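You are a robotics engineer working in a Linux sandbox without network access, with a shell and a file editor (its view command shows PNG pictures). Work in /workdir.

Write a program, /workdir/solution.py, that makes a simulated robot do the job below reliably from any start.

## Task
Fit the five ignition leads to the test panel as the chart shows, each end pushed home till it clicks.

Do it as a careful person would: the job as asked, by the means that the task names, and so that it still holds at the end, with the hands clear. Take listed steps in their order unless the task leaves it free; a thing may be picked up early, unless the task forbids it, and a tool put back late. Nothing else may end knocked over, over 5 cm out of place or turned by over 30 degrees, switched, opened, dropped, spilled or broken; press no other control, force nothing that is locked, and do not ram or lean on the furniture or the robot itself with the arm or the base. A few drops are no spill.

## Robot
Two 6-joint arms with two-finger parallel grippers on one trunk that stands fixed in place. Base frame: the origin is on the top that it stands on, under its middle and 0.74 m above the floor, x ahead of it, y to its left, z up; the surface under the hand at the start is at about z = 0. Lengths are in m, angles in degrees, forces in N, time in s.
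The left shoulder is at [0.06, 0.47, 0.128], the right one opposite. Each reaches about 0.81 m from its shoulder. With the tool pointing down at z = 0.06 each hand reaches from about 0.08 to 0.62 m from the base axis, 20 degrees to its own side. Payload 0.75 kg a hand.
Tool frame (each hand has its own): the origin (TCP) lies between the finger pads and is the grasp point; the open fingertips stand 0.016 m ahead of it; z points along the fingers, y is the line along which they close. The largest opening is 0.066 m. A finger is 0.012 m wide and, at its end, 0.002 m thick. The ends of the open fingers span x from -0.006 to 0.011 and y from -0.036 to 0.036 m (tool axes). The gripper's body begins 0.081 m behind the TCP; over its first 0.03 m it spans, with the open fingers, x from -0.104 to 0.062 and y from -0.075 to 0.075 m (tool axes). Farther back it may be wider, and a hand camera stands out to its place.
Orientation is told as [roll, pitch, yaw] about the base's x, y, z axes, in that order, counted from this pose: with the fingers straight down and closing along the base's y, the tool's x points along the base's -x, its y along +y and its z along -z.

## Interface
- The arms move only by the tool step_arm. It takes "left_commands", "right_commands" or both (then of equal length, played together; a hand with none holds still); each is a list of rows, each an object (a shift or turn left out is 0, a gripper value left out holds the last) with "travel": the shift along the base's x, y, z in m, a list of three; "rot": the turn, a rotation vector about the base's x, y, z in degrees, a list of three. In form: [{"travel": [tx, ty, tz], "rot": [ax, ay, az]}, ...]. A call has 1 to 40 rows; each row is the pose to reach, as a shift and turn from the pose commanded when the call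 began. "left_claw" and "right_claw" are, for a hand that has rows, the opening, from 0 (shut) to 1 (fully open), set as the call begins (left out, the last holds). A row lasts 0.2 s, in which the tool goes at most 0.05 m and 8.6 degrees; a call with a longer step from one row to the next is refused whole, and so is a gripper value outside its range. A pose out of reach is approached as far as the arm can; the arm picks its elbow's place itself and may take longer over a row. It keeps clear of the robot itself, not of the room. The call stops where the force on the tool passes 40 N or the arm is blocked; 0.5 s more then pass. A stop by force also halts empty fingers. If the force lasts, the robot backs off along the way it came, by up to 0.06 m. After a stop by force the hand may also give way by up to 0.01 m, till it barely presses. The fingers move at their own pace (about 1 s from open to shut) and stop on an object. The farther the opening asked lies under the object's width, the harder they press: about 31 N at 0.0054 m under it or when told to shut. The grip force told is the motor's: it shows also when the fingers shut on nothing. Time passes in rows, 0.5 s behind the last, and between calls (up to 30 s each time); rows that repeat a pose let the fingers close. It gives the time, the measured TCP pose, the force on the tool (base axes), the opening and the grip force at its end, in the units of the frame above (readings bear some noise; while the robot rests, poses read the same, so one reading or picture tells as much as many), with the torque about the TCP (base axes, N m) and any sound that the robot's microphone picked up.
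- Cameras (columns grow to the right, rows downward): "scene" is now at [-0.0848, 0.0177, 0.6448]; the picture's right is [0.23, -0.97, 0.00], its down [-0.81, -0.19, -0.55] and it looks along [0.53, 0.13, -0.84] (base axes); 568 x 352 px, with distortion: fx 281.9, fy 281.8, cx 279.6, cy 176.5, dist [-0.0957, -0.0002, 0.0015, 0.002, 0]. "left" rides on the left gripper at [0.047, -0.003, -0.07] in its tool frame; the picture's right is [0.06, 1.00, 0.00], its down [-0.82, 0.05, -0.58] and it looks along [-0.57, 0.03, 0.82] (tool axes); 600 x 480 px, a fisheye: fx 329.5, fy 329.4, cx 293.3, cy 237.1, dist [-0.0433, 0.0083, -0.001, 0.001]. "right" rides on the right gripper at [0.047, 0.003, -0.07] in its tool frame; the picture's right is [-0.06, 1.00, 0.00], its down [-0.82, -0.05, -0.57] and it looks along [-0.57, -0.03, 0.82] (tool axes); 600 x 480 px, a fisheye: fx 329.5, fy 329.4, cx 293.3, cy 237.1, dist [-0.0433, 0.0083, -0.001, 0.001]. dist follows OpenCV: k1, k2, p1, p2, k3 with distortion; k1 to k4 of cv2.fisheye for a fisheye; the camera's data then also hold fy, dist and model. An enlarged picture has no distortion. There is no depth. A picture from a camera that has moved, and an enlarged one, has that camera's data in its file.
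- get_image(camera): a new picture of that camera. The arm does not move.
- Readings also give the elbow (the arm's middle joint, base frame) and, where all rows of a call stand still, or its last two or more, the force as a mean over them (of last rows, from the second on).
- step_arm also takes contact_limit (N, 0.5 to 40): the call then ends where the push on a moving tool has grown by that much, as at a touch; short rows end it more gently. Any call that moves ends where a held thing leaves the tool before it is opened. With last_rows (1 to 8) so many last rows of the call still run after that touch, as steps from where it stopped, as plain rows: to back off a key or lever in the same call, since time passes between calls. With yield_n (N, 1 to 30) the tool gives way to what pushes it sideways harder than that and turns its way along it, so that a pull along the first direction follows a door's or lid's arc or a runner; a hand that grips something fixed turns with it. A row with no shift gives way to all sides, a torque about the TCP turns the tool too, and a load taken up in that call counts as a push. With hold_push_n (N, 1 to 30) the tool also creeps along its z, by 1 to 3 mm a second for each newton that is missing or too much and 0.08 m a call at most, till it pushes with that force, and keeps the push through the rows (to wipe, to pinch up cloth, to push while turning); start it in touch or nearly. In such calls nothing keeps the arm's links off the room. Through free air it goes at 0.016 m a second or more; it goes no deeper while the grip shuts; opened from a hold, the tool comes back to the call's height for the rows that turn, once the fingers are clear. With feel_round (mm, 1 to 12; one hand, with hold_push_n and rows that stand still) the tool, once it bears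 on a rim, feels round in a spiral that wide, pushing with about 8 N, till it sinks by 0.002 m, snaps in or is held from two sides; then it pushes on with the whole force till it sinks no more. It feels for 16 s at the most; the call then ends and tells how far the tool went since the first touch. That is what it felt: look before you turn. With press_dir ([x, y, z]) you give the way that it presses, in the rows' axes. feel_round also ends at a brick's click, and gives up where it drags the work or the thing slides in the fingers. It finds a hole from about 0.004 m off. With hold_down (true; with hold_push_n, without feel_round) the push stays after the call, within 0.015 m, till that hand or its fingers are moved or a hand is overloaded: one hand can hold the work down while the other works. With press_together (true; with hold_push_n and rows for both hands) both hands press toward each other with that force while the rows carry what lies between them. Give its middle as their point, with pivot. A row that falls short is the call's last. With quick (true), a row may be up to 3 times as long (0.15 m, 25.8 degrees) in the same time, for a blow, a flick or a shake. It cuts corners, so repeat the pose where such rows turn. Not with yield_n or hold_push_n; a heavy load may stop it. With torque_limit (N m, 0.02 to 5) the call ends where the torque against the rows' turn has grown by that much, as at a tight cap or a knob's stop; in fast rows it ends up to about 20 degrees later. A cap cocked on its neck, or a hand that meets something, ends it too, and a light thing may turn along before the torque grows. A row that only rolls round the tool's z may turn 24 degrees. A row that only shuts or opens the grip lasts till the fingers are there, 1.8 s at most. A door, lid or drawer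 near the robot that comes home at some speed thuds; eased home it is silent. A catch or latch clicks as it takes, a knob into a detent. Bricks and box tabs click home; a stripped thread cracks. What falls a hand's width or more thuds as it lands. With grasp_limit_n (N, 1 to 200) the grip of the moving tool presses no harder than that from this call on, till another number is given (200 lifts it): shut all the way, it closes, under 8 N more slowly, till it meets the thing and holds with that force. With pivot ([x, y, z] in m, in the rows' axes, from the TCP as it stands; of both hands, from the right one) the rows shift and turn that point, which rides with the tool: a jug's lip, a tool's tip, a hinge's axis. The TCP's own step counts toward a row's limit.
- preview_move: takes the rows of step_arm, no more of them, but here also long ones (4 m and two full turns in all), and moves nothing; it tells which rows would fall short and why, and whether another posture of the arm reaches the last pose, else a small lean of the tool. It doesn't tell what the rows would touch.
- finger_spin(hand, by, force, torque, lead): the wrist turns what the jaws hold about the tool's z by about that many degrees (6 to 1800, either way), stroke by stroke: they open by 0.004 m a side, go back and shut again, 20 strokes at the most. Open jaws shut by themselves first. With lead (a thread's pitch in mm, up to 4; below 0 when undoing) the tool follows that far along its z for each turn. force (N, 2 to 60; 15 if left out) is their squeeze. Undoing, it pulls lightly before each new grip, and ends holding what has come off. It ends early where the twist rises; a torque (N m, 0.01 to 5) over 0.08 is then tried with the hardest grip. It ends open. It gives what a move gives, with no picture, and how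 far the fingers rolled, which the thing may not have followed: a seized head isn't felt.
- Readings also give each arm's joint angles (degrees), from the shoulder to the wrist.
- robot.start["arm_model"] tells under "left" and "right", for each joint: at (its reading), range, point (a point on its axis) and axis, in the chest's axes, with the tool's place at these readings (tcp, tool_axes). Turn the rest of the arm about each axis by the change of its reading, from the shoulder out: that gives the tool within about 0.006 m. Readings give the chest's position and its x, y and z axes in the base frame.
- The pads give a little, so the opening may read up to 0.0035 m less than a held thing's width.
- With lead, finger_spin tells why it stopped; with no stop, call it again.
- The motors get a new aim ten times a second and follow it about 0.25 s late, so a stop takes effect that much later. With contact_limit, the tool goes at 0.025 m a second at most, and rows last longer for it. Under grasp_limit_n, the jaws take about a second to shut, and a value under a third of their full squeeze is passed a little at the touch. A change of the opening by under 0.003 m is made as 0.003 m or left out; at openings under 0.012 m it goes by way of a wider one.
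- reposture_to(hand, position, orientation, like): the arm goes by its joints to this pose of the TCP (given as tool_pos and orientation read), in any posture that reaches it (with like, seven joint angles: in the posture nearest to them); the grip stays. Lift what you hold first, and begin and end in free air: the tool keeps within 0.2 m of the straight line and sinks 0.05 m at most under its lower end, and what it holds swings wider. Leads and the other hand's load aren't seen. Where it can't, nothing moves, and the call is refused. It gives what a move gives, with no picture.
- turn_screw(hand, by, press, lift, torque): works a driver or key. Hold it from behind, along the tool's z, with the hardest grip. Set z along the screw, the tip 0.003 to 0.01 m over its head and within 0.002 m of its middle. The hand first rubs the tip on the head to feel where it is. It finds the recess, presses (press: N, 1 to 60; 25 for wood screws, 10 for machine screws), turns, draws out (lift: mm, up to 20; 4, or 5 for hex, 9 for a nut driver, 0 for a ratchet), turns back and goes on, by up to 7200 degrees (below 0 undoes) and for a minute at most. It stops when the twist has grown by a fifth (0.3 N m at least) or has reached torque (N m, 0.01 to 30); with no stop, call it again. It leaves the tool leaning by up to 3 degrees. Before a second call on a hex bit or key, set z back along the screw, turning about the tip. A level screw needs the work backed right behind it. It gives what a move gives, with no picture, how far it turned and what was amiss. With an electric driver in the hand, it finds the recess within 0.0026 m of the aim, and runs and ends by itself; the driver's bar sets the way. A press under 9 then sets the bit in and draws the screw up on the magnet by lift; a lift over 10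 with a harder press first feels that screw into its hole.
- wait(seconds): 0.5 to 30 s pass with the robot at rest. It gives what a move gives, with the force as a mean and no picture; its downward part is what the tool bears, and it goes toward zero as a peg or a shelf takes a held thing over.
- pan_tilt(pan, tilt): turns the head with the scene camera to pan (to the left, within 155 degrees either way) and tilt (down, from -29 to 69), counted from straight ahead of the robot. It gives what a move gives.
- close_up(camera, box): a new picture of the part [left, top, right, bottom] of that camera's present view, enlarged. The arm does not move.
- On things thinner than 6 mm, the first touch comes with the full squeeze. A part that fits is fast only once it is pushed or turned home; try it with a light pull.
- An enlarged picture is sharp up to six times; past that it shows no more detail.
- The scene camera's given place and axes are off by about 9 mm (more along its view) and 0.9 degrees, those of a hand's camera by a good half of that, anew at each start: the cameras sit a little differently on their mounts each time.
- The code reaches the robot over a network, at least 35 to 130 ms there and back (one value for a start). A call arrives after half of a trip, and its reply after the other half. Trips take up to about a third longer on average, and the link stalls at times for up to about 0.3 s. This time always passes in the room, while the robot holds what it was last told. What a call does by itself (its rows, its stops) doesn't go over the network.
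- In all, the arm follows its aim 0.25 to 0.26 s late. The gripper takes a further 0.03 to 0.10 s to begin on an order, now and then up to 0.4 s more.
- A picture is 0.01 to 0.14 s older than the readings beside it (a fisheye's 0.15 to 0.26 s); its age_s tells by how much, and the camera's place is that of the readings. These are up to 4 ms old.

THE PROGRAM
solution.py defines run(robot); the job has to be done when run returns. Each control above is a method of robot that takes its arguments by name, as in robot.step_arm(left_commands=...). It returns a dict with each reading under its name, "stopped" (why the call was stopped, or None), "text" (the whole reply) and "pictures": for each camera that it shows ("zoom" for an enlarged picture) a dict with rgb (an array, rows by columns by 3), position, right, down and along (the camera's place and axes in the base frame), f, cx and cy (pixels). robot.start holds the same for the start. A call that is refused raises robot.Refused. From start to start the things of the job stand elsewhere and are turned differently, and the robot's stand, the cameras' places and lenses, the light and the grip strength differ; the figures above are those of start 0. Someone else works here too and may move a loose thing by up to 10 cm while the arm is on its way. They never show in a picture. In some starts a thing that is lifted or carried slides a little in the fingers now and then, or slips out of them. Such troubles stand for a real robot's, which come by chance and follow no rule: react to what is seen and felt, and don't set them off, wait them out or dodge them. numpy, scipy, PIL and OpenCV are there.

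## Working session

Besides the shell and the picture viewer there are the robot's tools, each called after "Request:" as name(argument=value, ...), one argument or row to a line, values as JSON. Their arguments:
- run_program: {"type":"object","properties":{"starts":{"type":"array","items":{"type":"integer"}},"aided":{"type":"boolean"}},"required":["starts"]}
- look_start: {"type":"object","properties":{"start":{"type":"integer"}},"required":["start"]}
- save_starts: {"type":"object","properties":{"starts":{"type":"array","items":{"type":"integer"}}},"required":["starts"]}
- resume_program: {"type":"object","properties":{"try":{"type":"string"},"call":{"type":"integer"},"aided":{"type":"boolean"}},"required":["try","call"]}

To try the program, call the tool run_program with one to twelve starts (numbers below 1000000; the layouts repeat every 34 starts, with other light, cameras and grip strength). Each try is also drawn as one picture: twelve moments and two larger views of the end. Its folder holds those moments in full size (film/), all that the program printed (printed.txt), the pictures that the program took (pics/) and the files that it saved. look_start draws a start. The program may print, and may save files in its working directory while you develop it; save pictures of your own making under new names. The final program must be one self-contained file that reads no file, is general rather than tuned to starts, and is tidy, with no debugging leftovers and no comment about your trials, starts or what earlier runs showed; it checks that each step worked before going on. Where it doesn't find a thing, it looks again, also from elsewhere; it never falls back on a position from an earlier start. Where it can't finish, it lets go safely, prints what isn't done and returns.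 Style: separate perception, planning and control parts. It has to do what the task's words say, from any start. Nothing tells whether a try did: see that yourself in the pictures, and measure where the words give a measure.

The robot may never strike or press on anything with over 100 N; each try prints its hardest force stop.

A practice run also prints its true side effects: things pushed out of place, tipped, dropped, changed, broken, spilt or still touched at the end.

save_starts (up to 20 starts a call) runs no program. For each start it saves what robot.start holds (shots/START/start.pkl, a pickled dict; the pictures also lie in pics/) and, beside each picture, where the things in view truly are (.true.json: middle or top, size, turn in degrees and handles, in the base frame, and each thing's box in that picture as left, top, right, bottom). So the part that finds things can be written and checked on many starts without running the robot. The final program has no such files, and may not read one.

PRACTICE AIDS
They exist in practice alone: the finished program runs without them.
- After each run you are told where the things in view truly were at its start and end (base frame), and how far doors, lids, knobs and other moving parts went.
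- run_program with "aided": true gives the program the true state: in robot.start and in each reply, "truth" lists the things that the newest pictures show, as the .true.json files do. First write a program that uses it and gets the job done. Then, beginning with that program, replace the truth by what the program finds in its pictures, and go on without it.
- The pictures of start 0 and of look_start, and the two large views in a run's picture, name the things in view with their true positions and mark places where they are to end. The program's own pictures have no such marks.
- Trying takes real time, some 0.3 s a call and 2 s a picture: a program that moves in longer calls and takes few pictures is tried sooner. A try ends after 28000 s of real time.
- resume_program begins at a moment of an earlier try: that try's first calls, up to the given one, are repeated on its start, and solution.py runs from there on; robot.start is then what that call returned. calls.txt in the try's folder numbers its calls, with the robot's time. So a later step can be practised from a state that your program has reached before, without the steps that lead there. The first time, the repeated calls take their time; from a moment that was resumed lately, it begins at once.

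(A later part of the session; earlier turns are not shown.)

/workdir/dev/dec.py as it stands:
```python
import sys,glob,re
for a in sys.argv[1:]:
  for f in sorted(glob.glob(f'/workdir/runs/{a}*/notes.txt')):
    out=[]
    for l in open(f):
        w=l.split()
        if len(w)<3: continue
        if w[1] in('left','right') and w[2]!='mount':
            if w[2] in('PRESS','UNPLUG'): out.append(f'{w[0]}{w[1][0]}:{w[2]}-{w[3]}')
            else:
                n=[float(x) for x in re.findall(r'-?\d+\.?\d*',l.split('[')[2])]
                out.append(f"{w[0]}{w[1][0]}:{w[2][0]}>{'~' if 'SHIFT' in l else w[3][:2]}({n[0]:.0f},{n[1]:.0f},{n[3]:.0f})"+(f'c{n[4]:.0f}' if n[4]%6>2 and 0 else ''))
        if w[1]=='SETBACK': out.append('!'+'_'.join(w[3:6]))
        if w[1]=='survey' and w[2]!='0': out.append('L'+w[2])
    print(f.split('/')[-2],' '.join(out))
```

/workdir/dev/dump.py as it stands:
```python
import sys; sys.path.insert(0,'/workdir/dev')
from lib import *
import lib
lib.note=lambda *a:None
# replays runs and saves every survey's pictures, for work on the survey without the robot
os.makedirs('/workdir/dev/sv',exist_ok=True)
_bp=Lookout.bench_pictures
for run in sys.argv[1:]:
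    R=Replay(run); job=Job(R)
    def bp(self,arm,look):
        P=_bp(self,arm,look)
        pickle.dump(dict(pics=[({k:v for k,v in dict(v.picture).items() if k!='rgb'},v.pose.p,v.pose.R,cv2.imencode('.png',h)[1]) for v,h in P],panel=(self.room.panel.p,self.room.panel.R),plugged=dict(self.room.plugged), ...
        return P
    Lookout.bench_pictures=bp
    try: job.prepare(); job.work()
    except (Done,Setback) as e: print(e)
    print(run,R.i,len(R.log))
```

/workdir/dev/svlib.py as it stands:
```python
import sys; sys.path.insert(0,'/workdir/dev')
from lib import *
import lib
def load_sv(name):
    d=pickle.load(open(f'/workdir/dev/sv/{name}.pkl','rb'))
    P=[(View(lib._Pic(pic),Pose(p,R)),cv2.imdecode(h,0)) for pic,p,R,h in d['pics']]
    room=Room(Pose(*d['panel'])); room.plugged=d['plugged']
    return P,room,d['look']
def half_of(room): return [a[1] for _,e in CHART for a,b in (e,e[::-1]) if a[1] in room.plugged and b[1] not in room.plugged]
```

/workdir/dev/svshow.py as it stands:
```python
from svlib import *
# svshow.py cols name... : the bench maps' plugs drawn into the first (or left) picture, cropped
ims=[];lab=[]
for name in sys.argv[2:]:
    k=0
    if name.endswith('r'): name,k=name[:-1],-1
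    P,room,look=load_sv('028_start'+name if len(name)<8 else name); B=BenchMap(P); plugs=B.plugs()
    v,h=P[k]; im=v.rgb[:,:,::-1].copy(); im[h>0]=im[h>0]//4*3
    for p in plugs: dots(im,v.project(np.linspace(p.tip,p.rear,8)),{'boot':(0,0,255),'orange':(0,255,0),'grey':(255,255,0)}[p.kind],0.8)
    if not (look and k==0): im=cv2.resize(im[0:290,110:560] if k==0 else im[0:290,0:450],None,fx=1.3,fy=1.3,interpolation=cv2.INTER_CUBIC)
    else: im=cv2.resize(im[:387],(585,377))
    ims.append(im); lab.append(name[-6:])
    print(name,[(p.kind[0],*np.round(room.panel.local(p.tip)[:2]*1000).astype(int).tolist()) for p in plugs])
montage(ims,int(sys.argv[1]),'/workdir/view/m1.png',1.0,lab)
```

Request:
run_program(
  starts=[70,78,80,83,93,38,41,51,52,53,54,56],
)

```text
start 70: the program ran to its end; ended at 642 s after 361 calls; force stops 0; side effects: none; picture: runs/029_start70/film.png
truly, at the start (base frame, m): orange plug lead middle [0.225, 0.312, 0.005]; orange tower plug middle [0.349, 0.297, 0.008], turned -108.0 degrees; spark plug boot middle [0.321, 0.23, 0.014], turned -120.0 degrees; orange plug lead middle [0.346, 0.253, 0.003]; orange tower plug middle [0.464, 0.28, 0.008], turned -90.0 degrees; spark plug boot middle [0.47, 0.244, 0.009], turned -84.0 degrees; orange plug lead middle [0.341, 0.338, 0.006]; orange tower plug middle [0.452, 0.387, 0.008], turned -72.0 degrees; spark plug boot middle [0.465, 0.347, 0.009], turned -72.0 degrees; orange plug lead middle [0.398, -0.182, 0.014]; orange tower plug middle [0.514, -0.213, 0.008], turned -114.0 degrees; spark plug boot middle [0.497, -0.251, 0.009], turned -113.0 degrees; grey coil lead middle [0.263, -0.267, 0.003]; grey tower plug middle [0.367, -0.205, 0.008], turned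 -69.0 degrees; grey tower plug middle [0.382, -0.244, 0.008], turned -69.0 degrees
truly, at the end (base frame, m): orange plug lead middle [0.273, 0.066, 0.042]; orange tower plug middle [0.374, -0.014, 0.049], turned -91.0 degrees; spark plug boot middle [0.377, 0.143, 0.062], turned -89.0 degrees; orange plug lead middle [0.27, 0.032, 0.077]; orange tower plug middle [0.374, -0.035, 0.107], turned -90.0 degrees; spark plug boot middle [0.378, 0.101, 0.062], turned -90.0 degrees; orange plug lead middle [0.279, 0.093, 0.058]; orange tower plug middle [0.374, 0.005, 0.088], turned -92.0 degrees; spark plug boot middle [0.378, 0.185, 0.062], turned -89.0 degrees; orange plug lead middle [0.27, 0.005, 0.054]; orange tower plug middle [0.374, -0.054, 0.067], turned -91.0 degrees; spark plug boot middle [0.377, 0.059, 0.062], turned -90.0 degrees; grey coil lead middle [0.263, -0.066, 0.055]; grey tower plug middle [0.374, -0.113, 0.07], turned -91.0 degrees; grey tower plug middle [0.374, -0.025, 0.078], turned -89.0 degrees; short shaft middle [0.32, -0.667, 0.046], turned -90.0 degrees
All five leads are fitted.
real 1171 s, in calls 1053 s, cpu 57 s

start 78: the program ran to its end; ended at 772 s after 412 calls; force stops 0; side effects: none; picture: runs/029_start78/film.png
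truly, at the start (base frame, m): orange plug lead middle [0.254, 0.138, 0.003]; orange tower plug middle [0.377, 0.144, 0.008], turned -97.0 degrees; spark plug boot middle [0.372, 0.102, 0.009], turned -97.0 degrees; orange plug lead middle [0.424, 0.308, 0.003]; orange tower plug middle [0.548, 0.308, 0.008], turned -107.0 degrees; spark plug boot middle [0.536, 0.268, 0.009], turned -107.0 degrees; orange plug lead middle [0.347, 0.425, 0.003]; orange tower plug middle [0.46, 0.375, 0.008], turned -124.0 degrees; spark plug boot middle [0.436, 0.34, 0.009], turned -124.0 degrees; orange plug lead middle [0.449, -0.262, 0.012]; orange tower plug middle [0.538, -0.345, 0.007], turned -142.0 degrees; spark plug boot middle [0.55, -0.308, 0.009], turned -124.0 degrees; grey coil lead middle [0.28, -0.197, 0.003]; grey tower plug middle [0.394, -0.237, 0.008], turned -118.0 degrees; grey tower plug middle [0.373, -0.275, 0.008], turned -120.0 degrees
truly, at the end (base frame, m): orange plug lead middle [0.321, -0.035, 0.044]; orange tower plug middle [0.423, -0.114, 0.049], turned -92.0 degrees; spark plug boot middle [0.426, 0.043, 0.062], turned -89.0 degrees; orange plug lead middle [0.328, -0.009, 0.059]; orange tower plug middle [0.424, -0.095, 0.088], turned -93.0 degrees; spark plug boot middle [0.428, 0.085, 0.062], turned -89.0 degrees; orange plug lead middle [0.319, -0.064, 0.081]; orange tower plug middle [0.422, -0.135, 0.107], turned -96.0 degrees; spark plug boot middle [0.428, 0.001, 0.062], turned -89.0 degrees; orange plug lead middle [0.322, -0.106, 0.052]; orange tower plug middle [0.424, -0.154, 0.067], turned -92.0 degrees; spark plug boot middle [0.428, -0.041, 0.062], turned -90.0 degrees; grey coil lead middle [0.312, -0.165, 0.058]; grey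 tower plug middle [0.424, -0.213, 0.07], turned -90.0 degrees; grey tower plug middle [0.423, -0.125, 0.078], turned -89.0 degrees; ball bearing middle [0.245, -0.735, 0.007], turned -90.0 degrees
Setback at socket coil: the plug is not seen between the fingers
All five leads are fitted.
real 1305 s, in calls 1177 s, cpu 63 s

start 80: the program ran to its end; ended at 997 s after 536 calls; force stops 0; side effects: none; picture: runs/029_start80/film.png
truly, at the start (base frame, m): orange plug lead middle [0.344, 0.196, 0.003]; orange tower plug middle [0.466, 0.223, 0.008], turned -96.0 degrees; spark plug boot middle [0.462, 0.181, 0.009], turned -96.0 degrees; orange plug lead middle [0.136, 0.277, 0.005]; orange tower plug middle [0.26, 0.287, 0.008], turned -95.0 degrees; spark plug boot middle [0.252, 0.232, 0.009], turned -101.0 degrees; orange plug lead middle [0.235, 0.229, 0.003]; orange tower plug middle [0.35, 0.271, 0.008], turned -81.0 degrees; spark plug boot middle [0.358, 0.23, 0.009], turned -80.0 degrees; orange plug lead middle [0.282, -0.4, 0.009]; orange tower plug middle [0.38, -0.474, 0.008], turned 61.0 degrees; spark plug boot middle [0.392, -0.447, 0.008], turned 56.0 degrees; grey coil lead middle [0.294, -0.338, 0.003]; grey tower plug middle [0.407, -0.299, 0.008], turned -80.0 degrees; grey tower plug middle [0.412, -0.32, 0.008], turned -73.0 degrees
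truly, at the end (base frame, m): orange plug lead middle [0.212, -0.057, 0.068]; orange tower plug middle [0.324, -0.135, 0.107], turned 87.0 degrees; spark plug boot middle [0.328, 0.001, 0.062], turned 91.0 degrees; orange plug lead middle [0.223, -0.034, 0.041]; orange tower plug middle [0.324, -0.114, 0.049], turned -92.0 degrees; spark plug boot middle [0.327, 0.043, 0.062], turned -89.0 degrees; orange plug lead middle [0.231, -0.006, 0.059]; orange tower plug middle [0.324, -0.095, 0.088], turned -91.0 degrees; spark plug boot middle [0.328, 0.085, 0.062], turned -90.0 degrees; orange plug lead middle [0.209, -0.098, 0.051]; orange tower plug middle [0.324, -0.154, 0.067], turned 90.0 degrees; spark plug boot middle [0.327, -0.041, 0.062], turned 90.0 degrees; grey coil lead middle [0.213, -0.166, 0.057]; grey tower plug middle [0.324, -0.213, 0.07], turned -90.0 degrees; grey tower plug middle [0.324, -0.125, 0.078], turned -89.0 degrees; short shaft middle [0.27, -0.767, 0.046], turned -90.0 degrees
Sockets 1 and white seem to hold two different leads.
Sockets 1 and white seem to hold two different leads.
Sockets 1 and white seem to hold two different leads.
Setback at socket 3: the fingers hold nothing
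Setback at socket 3: the plug is no longer where it was seen
All five leads are fitted.
real 1699 s, in calls 1534 s, cpu 96 s

start 83: the program ran to its end; ended at 1261 s after 680 calls; force stops 1, the hardest at 40 N; side effects: none; picture: runs/029_start83/film.png
truly, at the start (base frame, m): orange plug lead middle [0.24, 0.258, 0.003]; orange tower plug middle [0.362, 0.245, 0.008], turned -106.0 degrees; spark plug boot middle [0.35, 0.204, 0.009], turned -106.0 degrees; orange plug lead middle [0.348, 0.378, 0.006]; orange tower plug middle [0.44, 0.305, 0.008], turned -135.0 degrees; spark plug boot middle [0.456, 0.324, 0.009], turned -110.0 degrees; orange plug lead middle [0.454, 0.423, 0.003]; orange tower plug middle [0.572, 0.457, 0.008], turned -83.0 degrees; spark plug boot middle [0.578, 0.415, 0.009], turned -85.0 degrees; orange plug lead middle [0.41, -0.219, 0.003]; orange tower plug middle [0.532, -0.231, 0.008], turned -105.0 degrees; spark plug boot middle [0.521, -0.271, 0.009], turned -105.0 degrees; grey coil lead middle [0.297, -0.048, 0.003]; grey tower plug middle [0.41, -0.089, 0.008], turned -120.0 degrees; grey tower plug middle [0.389, -0.125, 0.008], turned -120.0 degrees; short shaft middle [0.37, -0.667, 0.046], turned -90.0 degrees
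truly, at the end (base frame, m): orange plug lead middle [0.333, 0.097, 0.038]; orange tower plug middle [0.423, -0.014, 0.049], turned -92.0 degrees; spark plug boot middle [0.426, 0.143, 0.062], turned -90.0 degrees; orange plug lead middle [0.346, 0.333, 0.022]; orange tower plug middle [0.447, 0.4, 0.013], turned 60.0 degrees; spark plug boot middle [0.334, 0.132, 0.053], turned -179.0 degrees; orange plug lead middle [0.327, 0.095, 0.071]; orange tower plug middle [0.424, 0.005, 0.088], turned -92.0 degrees; spark plug boot middle [0.428, 0.185, 0.062], turned -89.0 degrees; orange plug lead middle [0.316, 0.005, 0.052]; orange tower plug middle [0.424, -0.054, 0.067], turned -91.0 degrees; spark plug boot middle [0.427, 0.059, 0.062], turned -89.0 degrees; grey coil lead middle [0.313, -0.067, 0.056]; grey tower plug middle [0.424, -0.113, 0.07], turned -90.0 degrees; grey tower plug middle [0.424, -0.025, 0.078], turned -89.0 degrees; ball bearing middle [0.245, -0.635, 0.007], turned -90.0 degrees
Setback at socket white: the plug is no longer where it was seen
Setback at socket white: the plug is no longer where it was seen
Letting go where the hand is: the left arm was stopped in row 21 (left hand): the force on the tool passed its limit at 40 N (the readings are from after the stop); the commanded pose is now the measured one
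Setback at socket white: the fingers do not hold the plug by its body
Setback at socket white: the plug is not seen between the fingers
Setback at socket 3: the left arm was stopped in row 17 (left hand): the held thing left the tool; the commanded pose is now the measured one
Setback at socket 3: the plug is no longer where it was seen
Setback at socket 3: the plug is no longer where it was seen
Setback at socket 3: the plug is no longer where it was seen
Not done: no plug is home in 3, yellow.
real 2104 s, in calls 1890 s, cpu 138 s

start 93: the program ran to its end; ended at 685 s after 374 calls; force stops 0; side effects: none; picture: runs/029_start93/film.png
truly, at the start (base frame, m): orange plug lead middle [0.459, 0.369, 0.01]; orange tower plug middle [0.581, 0.346, 0.008], turned -126.0 degrees; spark plug boot middle [0.557, 0.312, 0.009], turned -126.0 degrees; orange plug lead middle [0.372, 0.348, 0.003]; orange tower plug middle [0.453, 0.439, 0.008], turned -51.0 degrees; spark plug boot middle [0.48, 0.406, 0.009], turned -52.0 degrees; orange plug lead middle [0.303, 0.492, 0.003]; orange tower plug middle [0.421, 0.528, 0.008], turned -83.0 degrees; spark plug boot middle [0.426, 0.486, 0.009], turned -83.0 degrees; orange plug lead middle [0.353, -0.288, 0.003]; orange tower plug middle [0.472, -0.257, 0.008], turned -85.0 degrees; spark plug boot middle [0.475, -0.299, 0.009], turned -85.0 degrees; grey coil lead middle [0.296, -0.017, 0.003]; grey tower plug middle [0.417, -0.012, 0.008], turned -98.0 degrees; grey tower plug middle [0.411, -0.054, 0.008], turned -98.0 degrees; short shaft middle [0.37, -0.617, 0.046], turned -90.0 degrees
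truly, at the end (base frame, m): orange plug lead middle [0.319, 0.083, 0.078]; orange tower plug middle [0.424, 0.015, 0.107], turned -92.0 degrees; spark plug boot middle [0.428, 0.151, 0.062], turned -90.0 degrees; orange plug lead middle [0.323, 0.116, 0.038]; orange tower plug middle [0.424, 0.036, 0.049], turned -92.0 degrees; spark plug boot middle [0.427, 0.193, 0.062], turned -89.0 degrees; orange plug lead middle [0.329, 0.143, 0.054]; orange tower plug middle [0.424, 0.054, 0.088], turned -91.0 degrees; spark plug boot middle [0.427, 0.235, 0.062], turned -89.0 degrees; orange plug lead middle [0.317, 0.059, 0.046]; orange tower plug middle [0.423, -0.004, 0.067], turned -92.0 degrees; spark plug boot middle [0.428, 0.109, 0.062], turned -89.0 degrees; grey coil lead middle [0.313, -0.015, 0.056]; grey tower plug middle [0.423, -0.063, 0.07], turned -90.0 degrees; grey tower plug middle [0.423, 0.025, 0.078], turned -89.0 degrees; short shaft middle [0.37, -0.617, 0.046], turned -90.0 degrees
All five leads are fitted.
real 1197 s, in calls 1071 s, cpu 58 s

start 38: the program ran to its end; ended at 553 s after 308 calls; force stops 0; side effects: none; picture: runs/029_start38/film.png
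truly, at the start (base frame, m): orange plug lead middle [0.175, 0.183, 0.004]; orange tower plug middle [0.279, 0.245, 0.013], turned -70.0 degrees; spark plug boot middle [0.296, 0.211, 0.009], turned -68.0 degrees; orange plug lead middle [0.288, 0.27, 0.003]; orange tower plug middle [0.41, 0.281, 0.008], turned -94.0 degrees; spark plug boot middle [0.407, 0.241, 0.009], turned -95.0 degrees; orange plug lead middle [0.283, 0.463, 0.003]; orange tower plug middle [0.405, 0.452, 0.008], turned -105.0 degrees; spark plug boot middle [0.394, 0.412, 0.009], turned -105.0 degrees; orange plug lead middle [0.226, -0.292, 0.003]; orange tower plug middle [0.336, -0.347, 0.008], turned -126.0 degrees; spark plug boot middle [0.311, -0.381, 0.009], turned -126.0 degrees; grey coil lead middle [0.141, -0.18, 0.003]; grey tower plug middle [0.262, -0.189, 0.008], turned -104.0 degrees; grey tower plug middle [0.251, -0.229, 0.008], turned -104.0 degrees
truly, at the end (base frame, m): orange plug lead middle [0.273, 0.015, 0.04]; orange tower plug middle [0.374, -0.064, 0.049], turned -91.0 degrees; spark plug boot middle [0.377, 0.093, 0.062], turned -89.0 degrees; orange plug lead middle [0.279, 0.042, 0.056]; orange tower plug middle [0.374, -0.045, 0.088], turned -92.0 degrees; spark plug boot middle [0.378, 0.135, 0.062], turned -89.0 degrees; orange plug lead middle [0.27, -0.019, 0.076]; orange tower plug middle [0.374, -0.085, 0.107], turned -92.0 degrees; spark plug boot middle [0.377, 0.051, 0.062], turned -89.0 degrees; orange plug lead middle [0.266, -0.044, 0.047]; orange tower plug middle [0.374, -0.104, 0.067], turned -91.0 degrees; spark plug boot middle [0.377, 0.009, 0.062], turned -90.0 degrees; grey coil lead middle [0.263, -0.114, 0.055]; grey tower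 plug middle [0.373, -0.163, 0.07], turned -91.0 degrees; grey tower plug middle [0.374, -0.075, 0.078], turned -89.0 degrees; short shaft middle [0.32, -0.717, 0.046], turned -90.0 degrees
All five leads are fitted.
real 989 s, in calls 881 s, cpu 53 s

start 41: the program ran to its end; ended at 598 s after 335 calls; force stops 0; side effects: none; picture: runs/029_start41/film.png
truly, at the start (base frame, m): orange plug lead middle [0.175, 0.144, 0.003]; orange tower plug middle [0.298, 0.14, 0.008], turned -102.0 degrees; spark plug boot middle [0.289, 0.099, 0.009], turned -102.0 degrees; orange plug lead middle [0.364, 0.289, 0.01]; orange tower plug middle [0.481, 0.267, 0.008], turned -108.0 degrees; spark plug boot middle [0.468, 0.227, 0.009], turned -108.0 degrees; orange plug lead middle [0.245, 0.231, 0.003]; orange tower plug middle [0.366, 0.252, 0.008], turned -90.0 degrees; spark plug boot middle [0.366, 0.21, 0.009], turned -90.0 degrees; orange plug lead middle [0.271, -0.49, 0.003]; orange tower plug middle [0.363, -0.409, 0.008], turned -58.0 degrees; spark plug boot middle [0.385, -0.445, 0.009], turned -58.0 degrees; grey coil lead middle [0.343, -0.337, 0.003]; grey tower plug middle [0.454, -0.288, 0.008], turned -76.0 degrees; grey tower plug middle [0.464, -0.329, 0.008], turned -76.0 degrees
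truly, at the end (base frame, m): orange plug lead middle [0.223, -0.035, 0.043]; orange tower plug middle [0.324, -0.114, 0.049], turned -91.0 degrees; spark plug boot middle [0.328, 0.043, 0.062], turned -90.0 degrees; orange plug lead middle [0.226, -0.066, 0.082]; orange tower plug middle [0.324, -0.135, 0.107], turned -92.0 degrees; spark plug boot middle [0.328, 0.001, 0.062], turned -89.0 degrees; orange plug lead middle [0.228, -0.006, 0.061]; orange tower plug middle [0.324, -0.095, 0.088], turned -93.0 degrees; spark plug boot middle [0.328, 0.085, 0.062], turned -89.0 degrees; orange plug lead middle [0.216, -0.096, 0.047]; orange tower plug middle [0.324, -0.154, 0.067], turned -90.0 degrees; spark plug boot middle [0.327, -0.042, 0.062], turned -89.0 degrees; grey coil lead middle [0.214, -0.163, 0.054]; grey tower plug middle [0.324, -0.213, 0.07], turned -90.0 degrees; grey tower plug middle [0.323, -0.125, 0.078], turned -90.0 degrees; short shaft middle [0.27, -0.767, 0.046], turned -90.0 degrees
All five leads are fitted.
real 1071 s, in calls 950 s, cpu 54 s

start 51: the program ran to its end; ended at 604 s after 332 calls; force stops 0; side effects: none; picture: runs/029_start51/film.png
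truly, at the start (base frame, m): orange plug lead middle [0.308, 0.103, 0.003]; orange tower plug middle [0.395, 0.189, 0.008], turned -55.0 degrees; spark plug boot middle [0.419, 0.155, 0.009], turned -55.0 degrees; orange plug lead middle [0.385, 0.306, 0.003]; orange tower plug middle [0.506, 0.326, 0.008], turned -90.0 degrees; spark plug boot middle [0.506, 0.284, 0.009], turned -90.0 degrees; orange plug lead middle [0.208, 0.301, 0.003]; orange tower plug middle [0.301, 0.382, 0.008], turned -59.0 degrees; spark plug boot middle [0.323, 0.346, 0.009], turned -59.0 degrees; orange plug lead middle [0.27, -0.496, 0.003]; orange tower plug middle [0.357, -0.41, 0.008], turned -55.0 degrees; spark plug boot middle [0.381, -0.444, 0.009], turned -55.0 degrees; grey coil lead middle [0.288, -0.295, 0.003]; grey tower plug middle [0.401, -0.253, 0.008], turned -79.0 degrees; grey tower plug middle [0.409, -0.294, 0.008], turned -79.0 degrees
truly, at the end (base frame, m): orange plug lead middle [0.323, -0.033, 0.043]; orange tower plug middle [0.424, -0.114, 0.049], turned -92.0 degrees; spark plug boot middle [0.428, 0.043, 0.062], turned -89.0 degrees; orange plug lead middle [0.319, -0.066, 0.079]; orange tower plug middle [0.422, -0.135, 0.107], turned -96.0 degrees; spark plug boot middle [0.428, 0.001, 0.062], turned -90.0 degrees; orange plug lead middle [0.329, -0.007, 0.059]; orange tower plug middle [0.424, -0.095, 0.089], turned -93.0 degrees; spark plug boot middle [0.428, 0.085, 0.062], turned -89.0 degrees; orange plug lead middle [0.317, -0.094, 0.046]; orange tower plug middle [0.424, -0.154, 0.067], turned -91.0 degrees; spark plug boot middle [0.428, -0.041, 0.062], turned -89.0 degrees; grey coil lead middle [0.313, -0.164, 0.055]; grey tower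 plug middle [0.423, -0.213, 0.07], turned -91.0 degrees; grey tower plug middle [0.424, -0.125, 0.078], turned -90.0 degrees; ball bearing middle [0.245, -0.735, 0.007], turned -90.0 degrees
All five leads are fitted.
real 1084 s, in calls 962 s, cpu 54 s

start 52: the program ran to its end; ended at 653 s after 363 calls; force stops 0; side effects: none; picture: runs/029_start52/film.png
truly, at the start (base frame, m): orange plug lead middle [0.219, 0.092, 0.003]; orange tower plug middle [0.324, 0.155, 0.008], turned -69.0 degrees; spark plug boot middle [0.34, 0.116, 0.009], turned -69.0 degrees; orange plug lead middle [0.392, 0.325, 0.005]; orange tower plug middle [0.494, 0.397, 0.008], turned -66.0 degrees; spark plug boot middle [0.517, 0.334, 0.009], turned -75.0 degrees; orange plug lead middle [0.392, 0.278, 0.005]; orange tower plug middle [0.513, 0.275, 0.008], turned -104.0 degrees; spark plug boot middle [0.51, 0.239, 0.009], turned -97.0 degrees; orange plug lead middle [0.214, -0.316, 0.003]; orange tower plug middle [0.336, -0.329, 0.008], turned -106.0 degrees; spark plug boot middle [0.325, -0.369, 0.009], turned -106.0 degrees; grey coil lead middle [0.338, -0.255, 0.003]; grey tower plug middle [0.454, -0.221, 0.008], turned -84.0 degrees; grey tower plug middle [0.459, -0.263, 0.008], turned -84.0 degrees
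truly, at the end (base frame, m): orange plug lead middle [0.273, 0.015, 0.043]; orange tower plug middle [0.374, -0.064, 0.049], turned -91.0 degrees; spark plug boot middle [0.378, 0.093, 0.062], turned -89.0 degrees; orange plug lead middle [0.269, -0.016, 0.072]; orange tower plug middle [0.374, -0.085, 0.107], turned -92.0 degrees; spark plug boot middle [0.377, 0.051, 0.062], turned -89.0 degrees; orange plug lead middle [0.278, 0.045, 0.062]; orange tower plug middle [0.374, -0.045, 0.088], turned -92.0 degrees; spark plug boot middle [0.378, 0.135, 0.062], turned -89.0 degrees; orange plug lead middle [0.266, -0.044, 0.046]; orange tower plug middle [0.373, -0.104, 0.067], turned -91.0 degrees; spark plug boot middle [0.378, 0.009, 0.062], turned -89.0 degrees; grey coil lead middle [0.263, -0.114, 0.055]; grey tower plug middle [0.373, -0.163, 0.07], turned -91.0 degrees; grey tower plug middle [0.374, -0.075, 0.078], turned -89.0 degrees; short shaft middle [0.32, -0.717, 0.046], turned -90.0 degrees
Setback at socket white: the plug is not seen between the fingers
All five leads are fitted.
real 1167 s, in calls 1039 s, cpu 62 s

start 53: the program ran to its end; ended at 588 s after 323 calls; force stops 0; side effects: none; picture: runs/029_start53/film.png
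truly, at the start (base frame, m): orange plug lead middle [0.393, 0.215, 0.003]; orange tower plug middle [0.514, 0.237, 0.008], turned -89.0 degrees; spark plug boot middle [0.515, 0.195, 0.009], turned -89.0 degrees; orange plug lead middle [0.414, 0.323, 0.003]; orange tower plug middle [0.537, 0.322, 0.008], turned -100.0 degrees; spark plug boot middle [0.529, 0.281, 0.009], turned -101.0 degrees; orange plug lead middle [0.304, 0.389, 0.003]; orange tower plug middle [0.426, 0.402, 0.008], turned -93.0 degrees; spark plug boot middle [0.424, 0.363, 0.009], turned -93.0 degrees; orange plug lead middle [0.42, -0.332, 0.003]; orange tower plug middle [0.536, -0.292, 0.008], turned -80.0 degrees; spark plug boot middle [0.543, -0.333, 0.009], turned -80.0 degrees; grey coil lead middle [0.2, -0.192, 0.003]; grey tower plug middle [0.316, -0.227, 0.008], turned -117.0 degrees; grey tower plug middle [0.297, -0.265, 0.008], turned -117.0 degrees
truly, at the end (base frame, m): orange plug lead middle [0.322, -0.034, 0.044]; orange tower plug middle [0.424, -0.114, 0.049], turned -92.0 degrees; spark plug boot middle [0.427, 0.043, 0.062], turned -89.0 degrees; orange plug lead middle [0.328, -0.007, 0.059]; orange tower plug middle [0.424, -0.095, 0.088], turned -93.0 degrees; spark plug boot middle [0.427, 0.085, 0.062], turned -89.0 degrees; orange plug lead middle [0.32, -0.066, 0.079]; orange tower plug middle [0.424, -0.135, 0.107], turned -93.0 degrees; spark plug boot middle [0.428, 0.001, 0.062], turned -89.0 degrees; orange plug lead middle [0.316, -0.096, 0.05]; orange tower plug middle [0.424, -0.154, 0.067], turned -91.0 degrees; spark plug boot middle [0.427, -0.041, 0.062], turned -90.0 degrees; grey coil lead middle [0.313, -0.166, 0.055]; grey tower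 plug middle [0.424, -0.213, 0.07], turned -91.0 degrees; grey tower plug middle [0.423, -0.125, 0.078], turned -90.0 degrees; ball bearing middle [0.245, -0.735, 0.007], turned -90.0 degrees
All five leads are fitted.
real 1071 s, in calls 942 s, cpu 55 s

start 54: the program ran to its end; ended at 799 s after 437 calls; force stops 1, the hardest at 40 N; side effects: none; picture: runs/029_start54/film.png
truly, at the start (base frame, m): orange plug lead middle [0.273, 0.276, 0.003]; orange tower plug middle [0.394, 0.299, 0.008], turned -89.0 degrees; spark plug boot middle [0.395, 0.257, 0.009], turned -89.0 degrees; orange plug lead middle [0.447, 0.472, 0.007]; orange tower plug middle [0.546, 0.41, 0.008], turned -127.0 degrees; spark plug boot middle [0.522, 0.376, 0.009], turned -126.0 degrees; orange plug lead middle [0.351, 0.41, 0.003]; orange tower plug middle [0.44, 0.495, 0.008], turned -56.0 degrees; spark plug boot middle [0.463, 0.46, 0.009], turned -56.0 degrees; orange plug lead middle [0.325, -0.257, 0.003]; orange tower plug middle [0.445, -0.231, 0.008], turned -87.0 degrees; spark plug boot middle [0.447, -0.273, 0.009], turned -87.0 degrees; grey coil lead middle [0.34, -0.104, 0.003]; grey tower plug middle [0.456, -0.136, 0.008], turned -115.0 degrees; grey tower plug middle [0.438, -0.174, 0.008], turned -115.0 degrees; short shaft middle [0.37, -0.617, 0.046], turned -90.0 degrees
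truly, at the end (base frame, m): orange plug lead middle [0.344, 0.12, 0.039]; orange tower plug middle [0.424, 0.036, 0.049], turned -91.0 degrees; spark plug boot middle [0.426, 0.193, 0.062], turned -90.0 degrees; orange plug lead middle [0.38, 0.051, 0.096]; orange tower plug middle [0.424, 0.015, 0.107], turned -90.0 degrees; spark plug boot middle [0.427, 0.151, 0.062], turned -90.0 degrees; orange plug lead middle [0.372, 0.138, 0.063]; orange tower plug middle [0.423, 0.054, 0.088], turned -91.0 degrees; spark plug boot middle [0.428, 0.235, 0.062], turned -91.0 degrees; orange plug lead middle [0.316, 0.056, 0.045]; orange tower plug middle [0.424, -0.004, 0.067], turned -91.0 degrees; spark plug boot middle [0.427, 0.109, 0.062], turned -89.0 degrees; grey coil lead middle [0.312, -0.016, 0.056]; grey tower plug middle [0.423, -0.063, 0.07], turned -91.0 degrees; grey tower plug middle [0.423, 0.025, 0.078], turned -89.0 degrees; ball bearing middle [0.245, -0.585, 0.007], turned -90.0 degrees
Setback at socket 3: the left arm was stopped in row 19 (left hand): the force on the tool passed its limit at 40 N (the readings are from after the stop); the commanded pose is now the measured one
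All five leads are fitted.
real 1548 s, in calls 1406 s, cpu 80 s

start 56: the program ran to its end; ended at 600 s after 324 calls; force stops 0; side effects: none; picture: runs/029_start56/film.png
truly, at the start (base frame, m): orange plug lead middle [0.225, 0.218, 0.003]; orange tower plug middle [0.335, 0.273, 0.008], turned -73.0 degrees; spark plug boot middle [0.347, 0.233, 0.009], turned -73.0 degrees; orange plug lead middle [0.397, 0.307, 0.003]; orange tower plug middle [0.518, 0.324, 0.008], turned -92.0 degrees; spark plug boot middle [0.517, 0.282, 0.009], turned -92.0 degrees; orange plug lead middle [0.355, 0.548, 0.003]; orange tower plug middle [0.474, 0.518, 0.008], turned -114.0 degrees; spark plug boot middle [0.457, 0.48, 0.009], turned -114.0 degrees; orange plug lead middle [0.366, -0.376, 0.003]; orange tower plug middle [0.468, -0.307, 0.008], turned -65.0 degrees; spark plug boot middle [0.485, -0.345, 0.009], turned -65.0 degrees; grey coil lead middle [0.35, -0.162, 0.003]; grey tower plug middle [0.463, -0.205, 0.008], turned -121.0 degrees; grey tower plug middle [0.441, -0.241, 0.008], turned -121.0 degrees
truly, at the end (base frame, m): orange plug lead middle [0.323, 0.065, 0.04]; orange tower plug middle [0.424, -0.014, 0.049], turned -91.0 degrees; spark plug boot middle [0.427, 0.143, 0.062], turned -89.0 degrees; orange plug lead middle [0.329, 0.094, 0.056]; orange tower plug middle [0.424, 0.005, 0.088], turned -91.0 degrees; spark plug boot middle [0.428, 0.185, 0.062], turned -89.0 degrees; orange plug lead middle [0.319, 0.033, 0.077]; orange tower plug middle [0.424, -0.035, 0.107], turned -92.0 degrees; spark plug boot middle [0.427, 0.101, 0.062], turned -89.0 degrees; orange plug lead middle [0.317, 0.007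, 0.047]; orange tower plug middle [0.424, -0.054, 0.067], turned -91.0 degrees; spark plug boot middle [0.428, 0.059, 0.062], turned -90.0 degrees; grey coil lead middle [0.313, -0.07, 0.065]; grey tower plug middle [0.424, -0.025, 0.078], turned 91.0 degrees; grey tower plug middle [0.424, -0.113, 0.07], turned 90.0 degrees; ball bearing middle [0.245, -0.635, 0.007], turned -90.0 degrees
All five leads are fitted.
real 1052 s, in calls 934 s, cpu 56 s
```

```bash
cd /workdir && python dev/dec.py 029; (cd dev; OMP_NUM_THREADS=1 python dump.py 029_start83 & OMP_NUM_THREADS=1 python dump.py 029_start80 029_start54; wait); ls dev/sv | grep 029 | sed 's/029_start//; s/.pkl//' | tr '\n' ' '
```

```text
029_start38 [31]l:b>2(-52,299,24) [59]l:o>bl(-88,348,62) [88]r:o>gr(-24,-287,-35) [113]r:b>4(-102,-231,-59) [146]r:g>co(-95,-120,-12) [170]r:g>mi(-50,-218,-41) [198]l:b>1(63,316,-2) [228]l:o>wh(-32,329,38) [256]l:b>3(47,482,-11) [284]l:o>ye(-99,281,64)
029_start41 [31]l:b>2(-8,218,-13) [58]l:o>bl(-25,281,32) [89]r:o>gr(53,-276,29) [115]r:b>4(3,-236,-36) [146]r:g>~(144,-209,1) [162]r:g>co(67,-235,20) [187]r:g>mi(-63,-237,-46) [213]l:b>1(70,335,1) [243]l:o>wh(-60,349,47) [272]l:b>3(169,343,-16) [304]l:o>ye(-116,288,68)
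029_start51 [31]l:b>2(19,299,33) [71]l:o>bl(-58,308,45) [103]r:o>gr(-54,-275,33) [128]r:b>4(-73,-238,-51) [160]r:g>co(-4,-124,11) [185]r:g>mi(-4,-175,-20) [213]l:b>1(-78,489,32) [241]l:o>wh(-142,388,76) [271]l:b>3(111,410,1) [303]l:o>ye(-118,295,71)
029_start52 [31]l:b>2(-8,203,21) [57]l:o>bl(-12,268,25) [86]r:o>gr(-20,-260,-16) [110]r:b>4(-69,-251,-54) [145]r:g>~(102,-187,4) [161]r:g>co(39,-182,4) [186]r:g>mi(-74,-232,-51) [214]l:b>1(165,312,-5) [242]l:o>wh(45,346,6) !plug_is_not [259]l:o>wh(-42,303,30) [299]l:b>3(-15,324,59) [327]l:o>ye(-92,284,59)
029_start53 [32]l:b>2(120,321,2) [60]l:o>bl(-67,332,51) [91]r:o>gr(130,-164,9) [118]r:b>4(-42,-226,-40) [148]r:g>co(-92,-113,-25) [173]r:g>mi(-38,-210,-37) [200]l:b>1(133,401,-8) [230]l:o>wh(-48,353,42) [262]l:b>3(28,488,0) [292]l:o>ye(-103,319,66)
029_start54 [31]l:b>2(1,236,3) [58]l:o>bl(-23,283,33) [87]r:o>gr(39,-256,1) [113]r:b>4(-45,-215,-42) [148]r:g>co(50,-173,-29) [172]r:g>mi(-38,-210,-35) [200]l:b>1(65,456,31) L1 L2 L3 [243]l:o>wh(-65,348,44) [270]l:b>~(-76,131,-153) !left_arm_was [281]l:b>~(-20,157,19) [297]l:o>ye(-114,360,96) [324]l:b>~(-25,285,73) L1 [346]l:UNPLUG-yellow [369]l:b>~(-92,260,107) [385]l:b>3(-84,255,57) [412]l:o>ye(-120,298,83)
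029_start56 [31]l:b>2(-49,268,19) [57]l:o>bl(-72,309,47) [85]r:o>gr(60,-274,24) [110]r:b>4(-63,-196,-46) [144]r:g>~(8,-110,-23) [162]r:g>co(-46,-126,1) [187]r:g>mi(-62,-241,-48) [215]l:b>1(124,309,2) [243]l:o>wh(-51,348,44) [271]l:b>3(60,497,-20) [297]l:o>ye(-104,289,63)
029_start70 [31]l:b>2(-27,243,-29) [60]l:o>bl(-12,332,35) [126]r:o>gr(160,-198,-22) [151]r:b>4(-59,-145,-39) [184]r:g>co(-5,-155,29) [209]r:g>mi(-38,-210,-35) [237]l:b>1(120,383,21) [263]l:o>wh(-36,347,37) [291]l:o>~(110,307,2) [307]l:b>3(81,340,-30) [335]l:o>ye(-106,287,65)
029_start78 [32]l:b>2(-24,225,-6) [60]l:o>bl(-27,283,33) [104]r:o>gr(124,-240,-52) [130]r:b>4(-26,-182,-49) [159]r:g>co(-14,-124,-27) !plug_is_not [176]r:g>co(-62,-178,-3) [202]r:UNPLUG-coil [224]r:g>co(15,-456,-56) [250]r:g>mi(-92,-277,-60) [277]l:b>1(140,387,-14) [305]l:o>wh(-54,336,42) [336]l:b>3(35,452,-31) [372]l:o>ye(-90,311,61)
029_start80 [32]l:b>2(-47,351,-17) [59]l:o>bl(-66,403,60) [90]r:b>4(92,-344,-36) [118]r:o>gr(-87,-88,-63) [145]r:g>~(87,-203,-24) [163]r:g>co(37,-198,1) [189]r:g>mi(-69,-228,-52) [217]l:b>1(62,362,10) [244]l:o>wh(-43,349,41) [270]l:UNPLUG-white [294]l:o>wh(-48,336,74) [321]l:UNPLUG-white [345]l:o>wh(3,280,48) [376]l:b>~(112,292,28) !fingers_hold_nothing [389]l:b>~(113,291,27) [407]l:b>3(-95,326,63) !plug_is_no [415]l:b>3(-95,326,63) [446]l:UNPLUG-3 [471]l:o>ye(-18,330,-47) [506]l:b>3(-89,233,74)
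029_start83 [31]l:b>2(-47,223,-14) [58]l:o>bl(-27,283,34) [86]r:o>gr(128,-213,-15) [115]r:b>4(-28,-179,-37) [148]r:g>~(-18,-111,-28) [164]r:g>co(-6,-78,7) [189]r:g>mi(-62,-238,-48) [217]l:b>1(61,343,-18) [245]l:o>~(6,190,-56) !plug_is_no L1 [257]l:o>~(4,224,-23) !plug_is_no L1 L2 L3 [279]l:UNPLUG-1 [303]l:b>1(68,548,25) [332]l:o>wh(-112,75,-93) !fingers_do_not [348]l:o>wh(-94,72,-82) !plug_is_not L1 L2 L3 [381]l:UNPLUG-1 [406]l:b>1(176,456,28) L1 [439]l:o>wh(-10,376,27) [467]l:o>ye(-116,308,82) L1 [501]l:b>3(-77,278,86) !left_arm_was [520]l:b>3(-120,256,109) !plug_is_no [529]l:b>3(-120,256,110) !plug_is_no [538]l:UNPLUG-yellow [564]l:o>~(0,362,-47) [583]l:o>~(38,408,-24) [601]l:o>~(41,414,-21) [619]l:o>~(43,418,-20) [637]l:o>~(44,434,-12) [655]l:o>~(49,430,-14) [673]l:b>~(-86,148,-115) !plug_is_no
029_start93 [33]l:b>2(85,406,32) [63]l:o>bl(-65,328,49) [90]r:o>gr(67,-281,3) [119]r:b>4(-74,-183,-52) [164]l:PRESS-4 [180]r:g>~(6,-81,-7) [196]r:g>co(-25,-131,33) [221]r:g>mi(-62,-247,-49) [249]l:b>1(30,467,9) [276]l:o>wh(-93,375,59) [305]l:o>~(163,315,-5) [321]l:b>3(123,349,-31) [350]l:o>ye(-123,275,58)
Setback at socket white: the plug is no longer where it was seen
Setback at socket white: the plug is no longer where it was seen
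Letting go where the hand is: the left arm was stopped in row 21 (left hand): the force on the tool passed its limit at 40 N (the readings are from after the stop); the commanded pose is now the measured one
Setback at socket white: the fingers do not hold the plug by its body
Setback at socket white: the plug is not seen between the fingers
Setback at socket 3: the left arm was stopped in row 17 (left hand): the held thing left the tool; the commanded pose is now the measured one
Setback at socket 3: the plug is no longer where it was seen
Setback at socket 3: the plug is no longer where it was seen
Setback at socket 3: the plug is no longer where it was seen
029_start83 680 681
Sockets 1 and white seem to hold two different leads.
Sockets 1 and white seem to hold two different leads.
Sockets 1 and white seem to hold two different leads.
Setback at socket 3: the fingers hold nothing
Setback at socket 3: the plug is no longer where it was seen
029_start80 536 537
Setback at socket 3: the left arm was stopped in row 19 (left hand): the force on the tool passed its limit at 40 N (the readings are from after the stop); the commanded pose is now the measured one
029_start54 437 438
54_031 54_058 54_084 54_087 54_113 54_145 54_148 54_172 54_197 54_200 54_229 54_233 54_238 54_243 54_267 54_270 54_281 54_297 54_324 54_342 54_346 54_369 54_385 54_412 80_032 80_059 80_087 80_090 80_118 80_142 80_145 80_163 80_189 80_214 80_217 80_244 80_270 80_294 80_321 80_345 80_373 80_376 80_389 80_407 80_415 80_446 80_471 80_506 83_031 83_058 83_083 83_086 83_115 83_145 83_148 83_164 83_189 83_214 83_217 83_245 83_253 83_257 83_265 83_269 83_274 83_279 83_303 83_332 83_348 83_367 83_371 83_376 83_381 83_406 83_435 83_439 83_464 83_467 83_497 83_501 83_520 83_529 83_538 83_564 83_583 83_601 83_619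 83_637 83_655 83_673 
```

```bash
cd /workdir/dev && sed -i "s/'028_start'+name if len(name)<8 else name/(os.environ.get('R','028')+'_start'+name) if len(name)<8 else name/" svshow.py && R=029 python svshow.py 3 83_217 83_245 83_279 83_303 83_332 83_348 83_406 83_439 83_467 83_497 83_520 83_583
```

```text
83_217 [('o', 168, 487), ('b', 183, 447), ('b', 61, 343), ('o', 25, 317)]
83_245 [('b', 183, 447), ('o', 167, 487), ('o', 6, 190)]
83_279 [('b', 184, 447), ('o', 167, 487)]
83_303 [('b', 68, 548), ('o', -13, 360), ('b', 183, 447), ('o', 168, 487)]
83_332 [('o', 167, 487), ('b', 183, 446), ('o', -112, 75)]
83_348 [('o', 167, 487), ('b', 183, 446), ('o', -94, 72)]
83_406 [('b', -10, 470), ('b', 176, 456), ('o', -113, 316), ('o', 149, 492), ('o', -76, 256)]
83_439 [('b', -11, 468), ('o', -111, 313), ('o', -10, 376)]
83_467 [('o', -116, 308), ('b', -8, 469)]
83_497 []
83_520 [('b', -120, 256)]
83_583 [('o', 38, 408), ('b', -88, 149)]
```

View /workdir/view/m1.png

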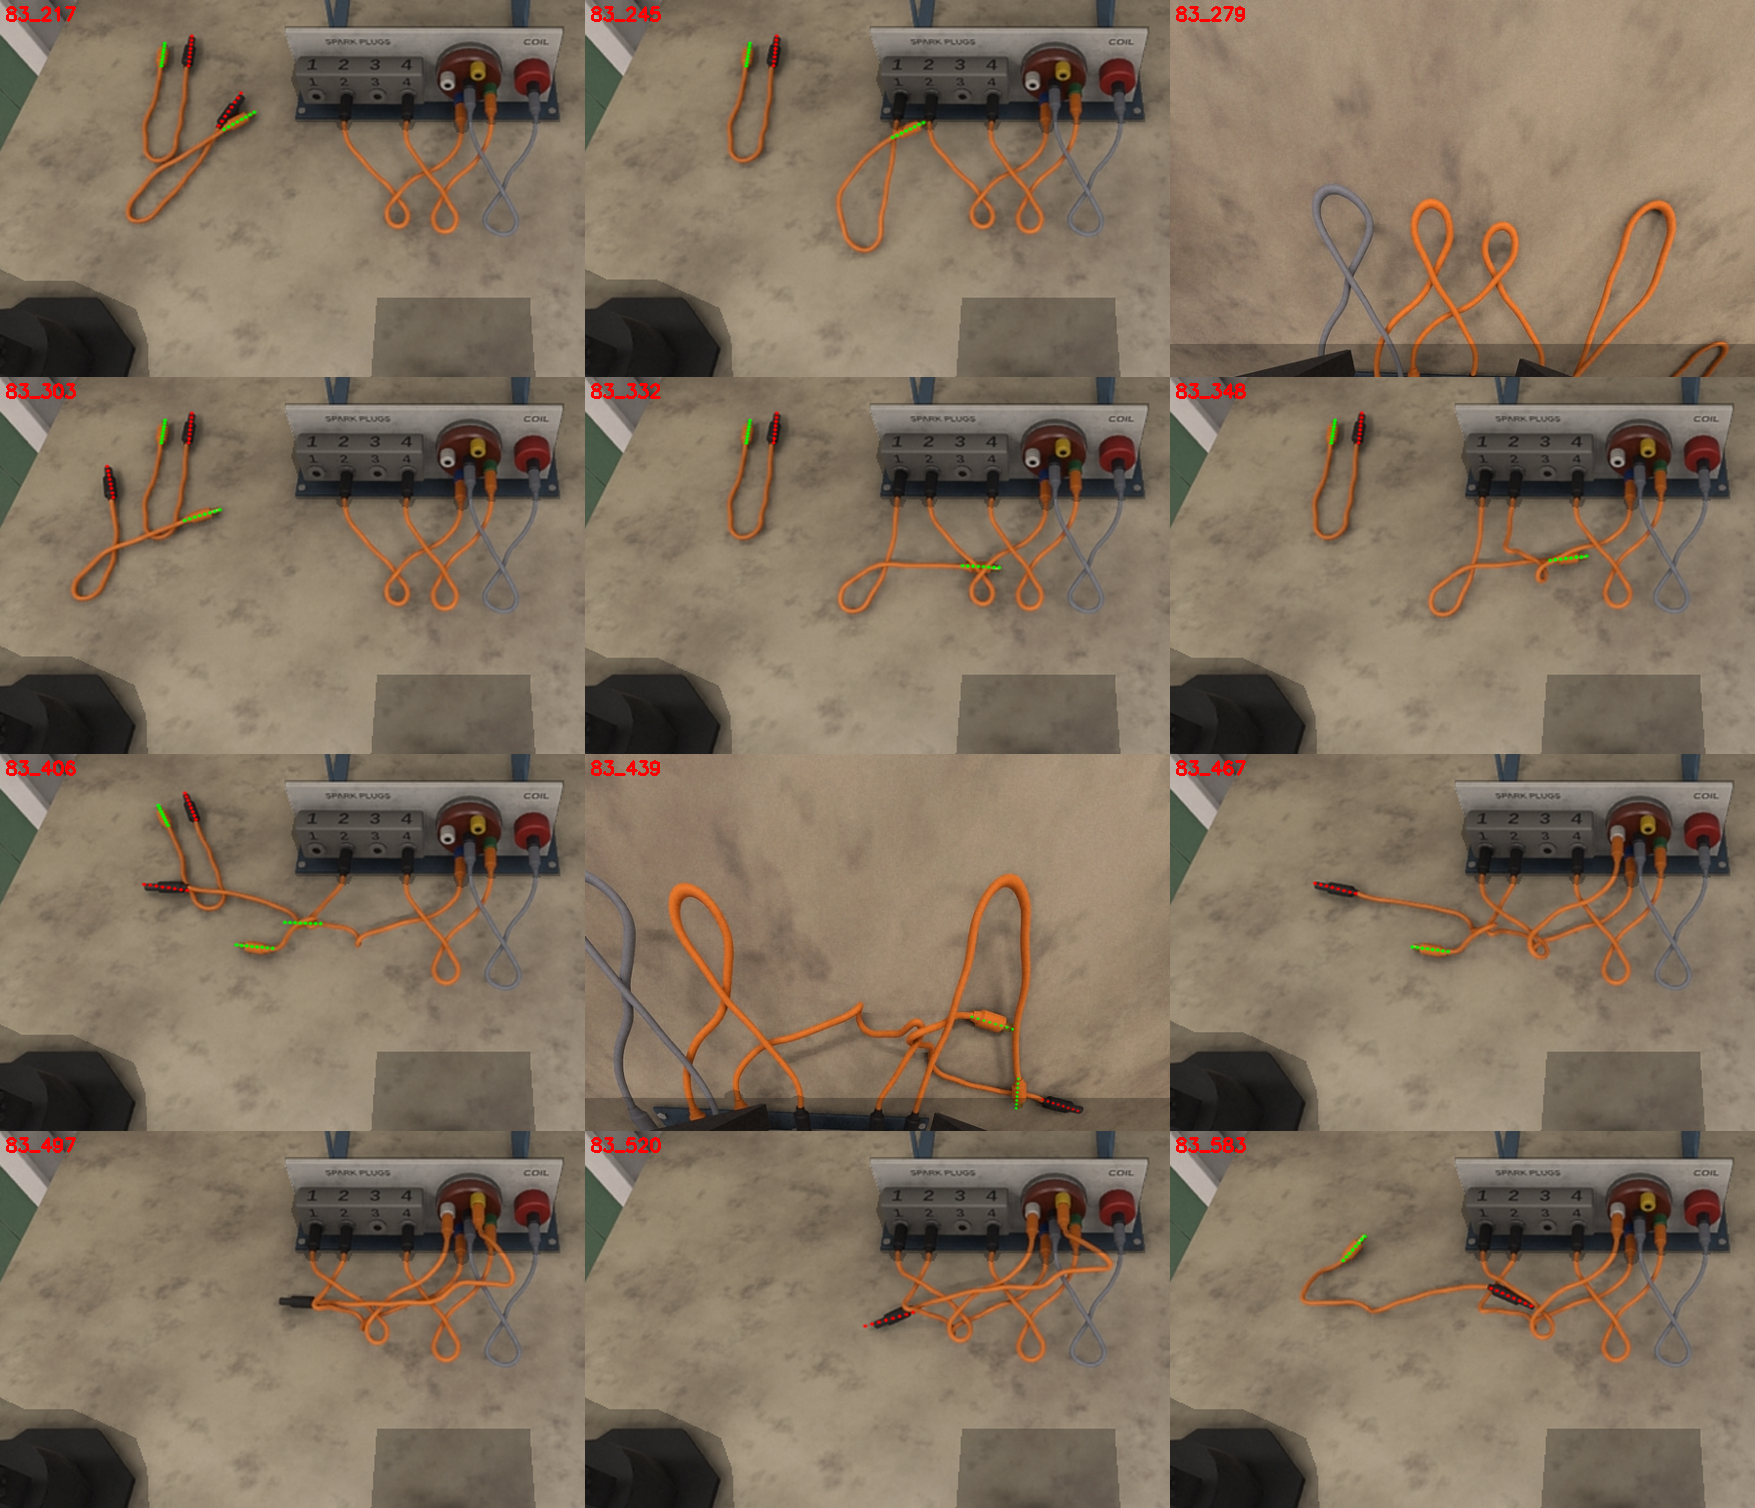

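```bash
cd /workdir/dev && R=029 python svshow.py 3 54_200 54_229 54_270 54_281 54_297 54_324 80_244 80_270 80_376 80_407 80_446 80_471
```

```text
54_200 [('b', 65, 456), ('o', 136, 375), ('o', 32, 486), ('b', 121, 338), ('b', 110, 332)]
54_229 [('o', -63, 349), ('o', -40, 240)]
54_270 [('o', -60, 211), ('b', -76, 131)]
54_281 [('b', -20, 157), ('o', -66, 206)]
54_297 [('b', -64, 380), ('o', -114, 360), ('o', -76, 187)]
54_324 [('b', -25, 285), ('o', -80, 175)]
80_244 [('o', -43, 349), ('b', 112, 292)]
80_270 [('b', 112, 292)]
80_376 [('b', 112, 292)]
80_407 [('b', -95, 326)]
80_446 [('o', 2, 75)]
80_471 [('o', -18, 330), ('b', 71, 554)]
```

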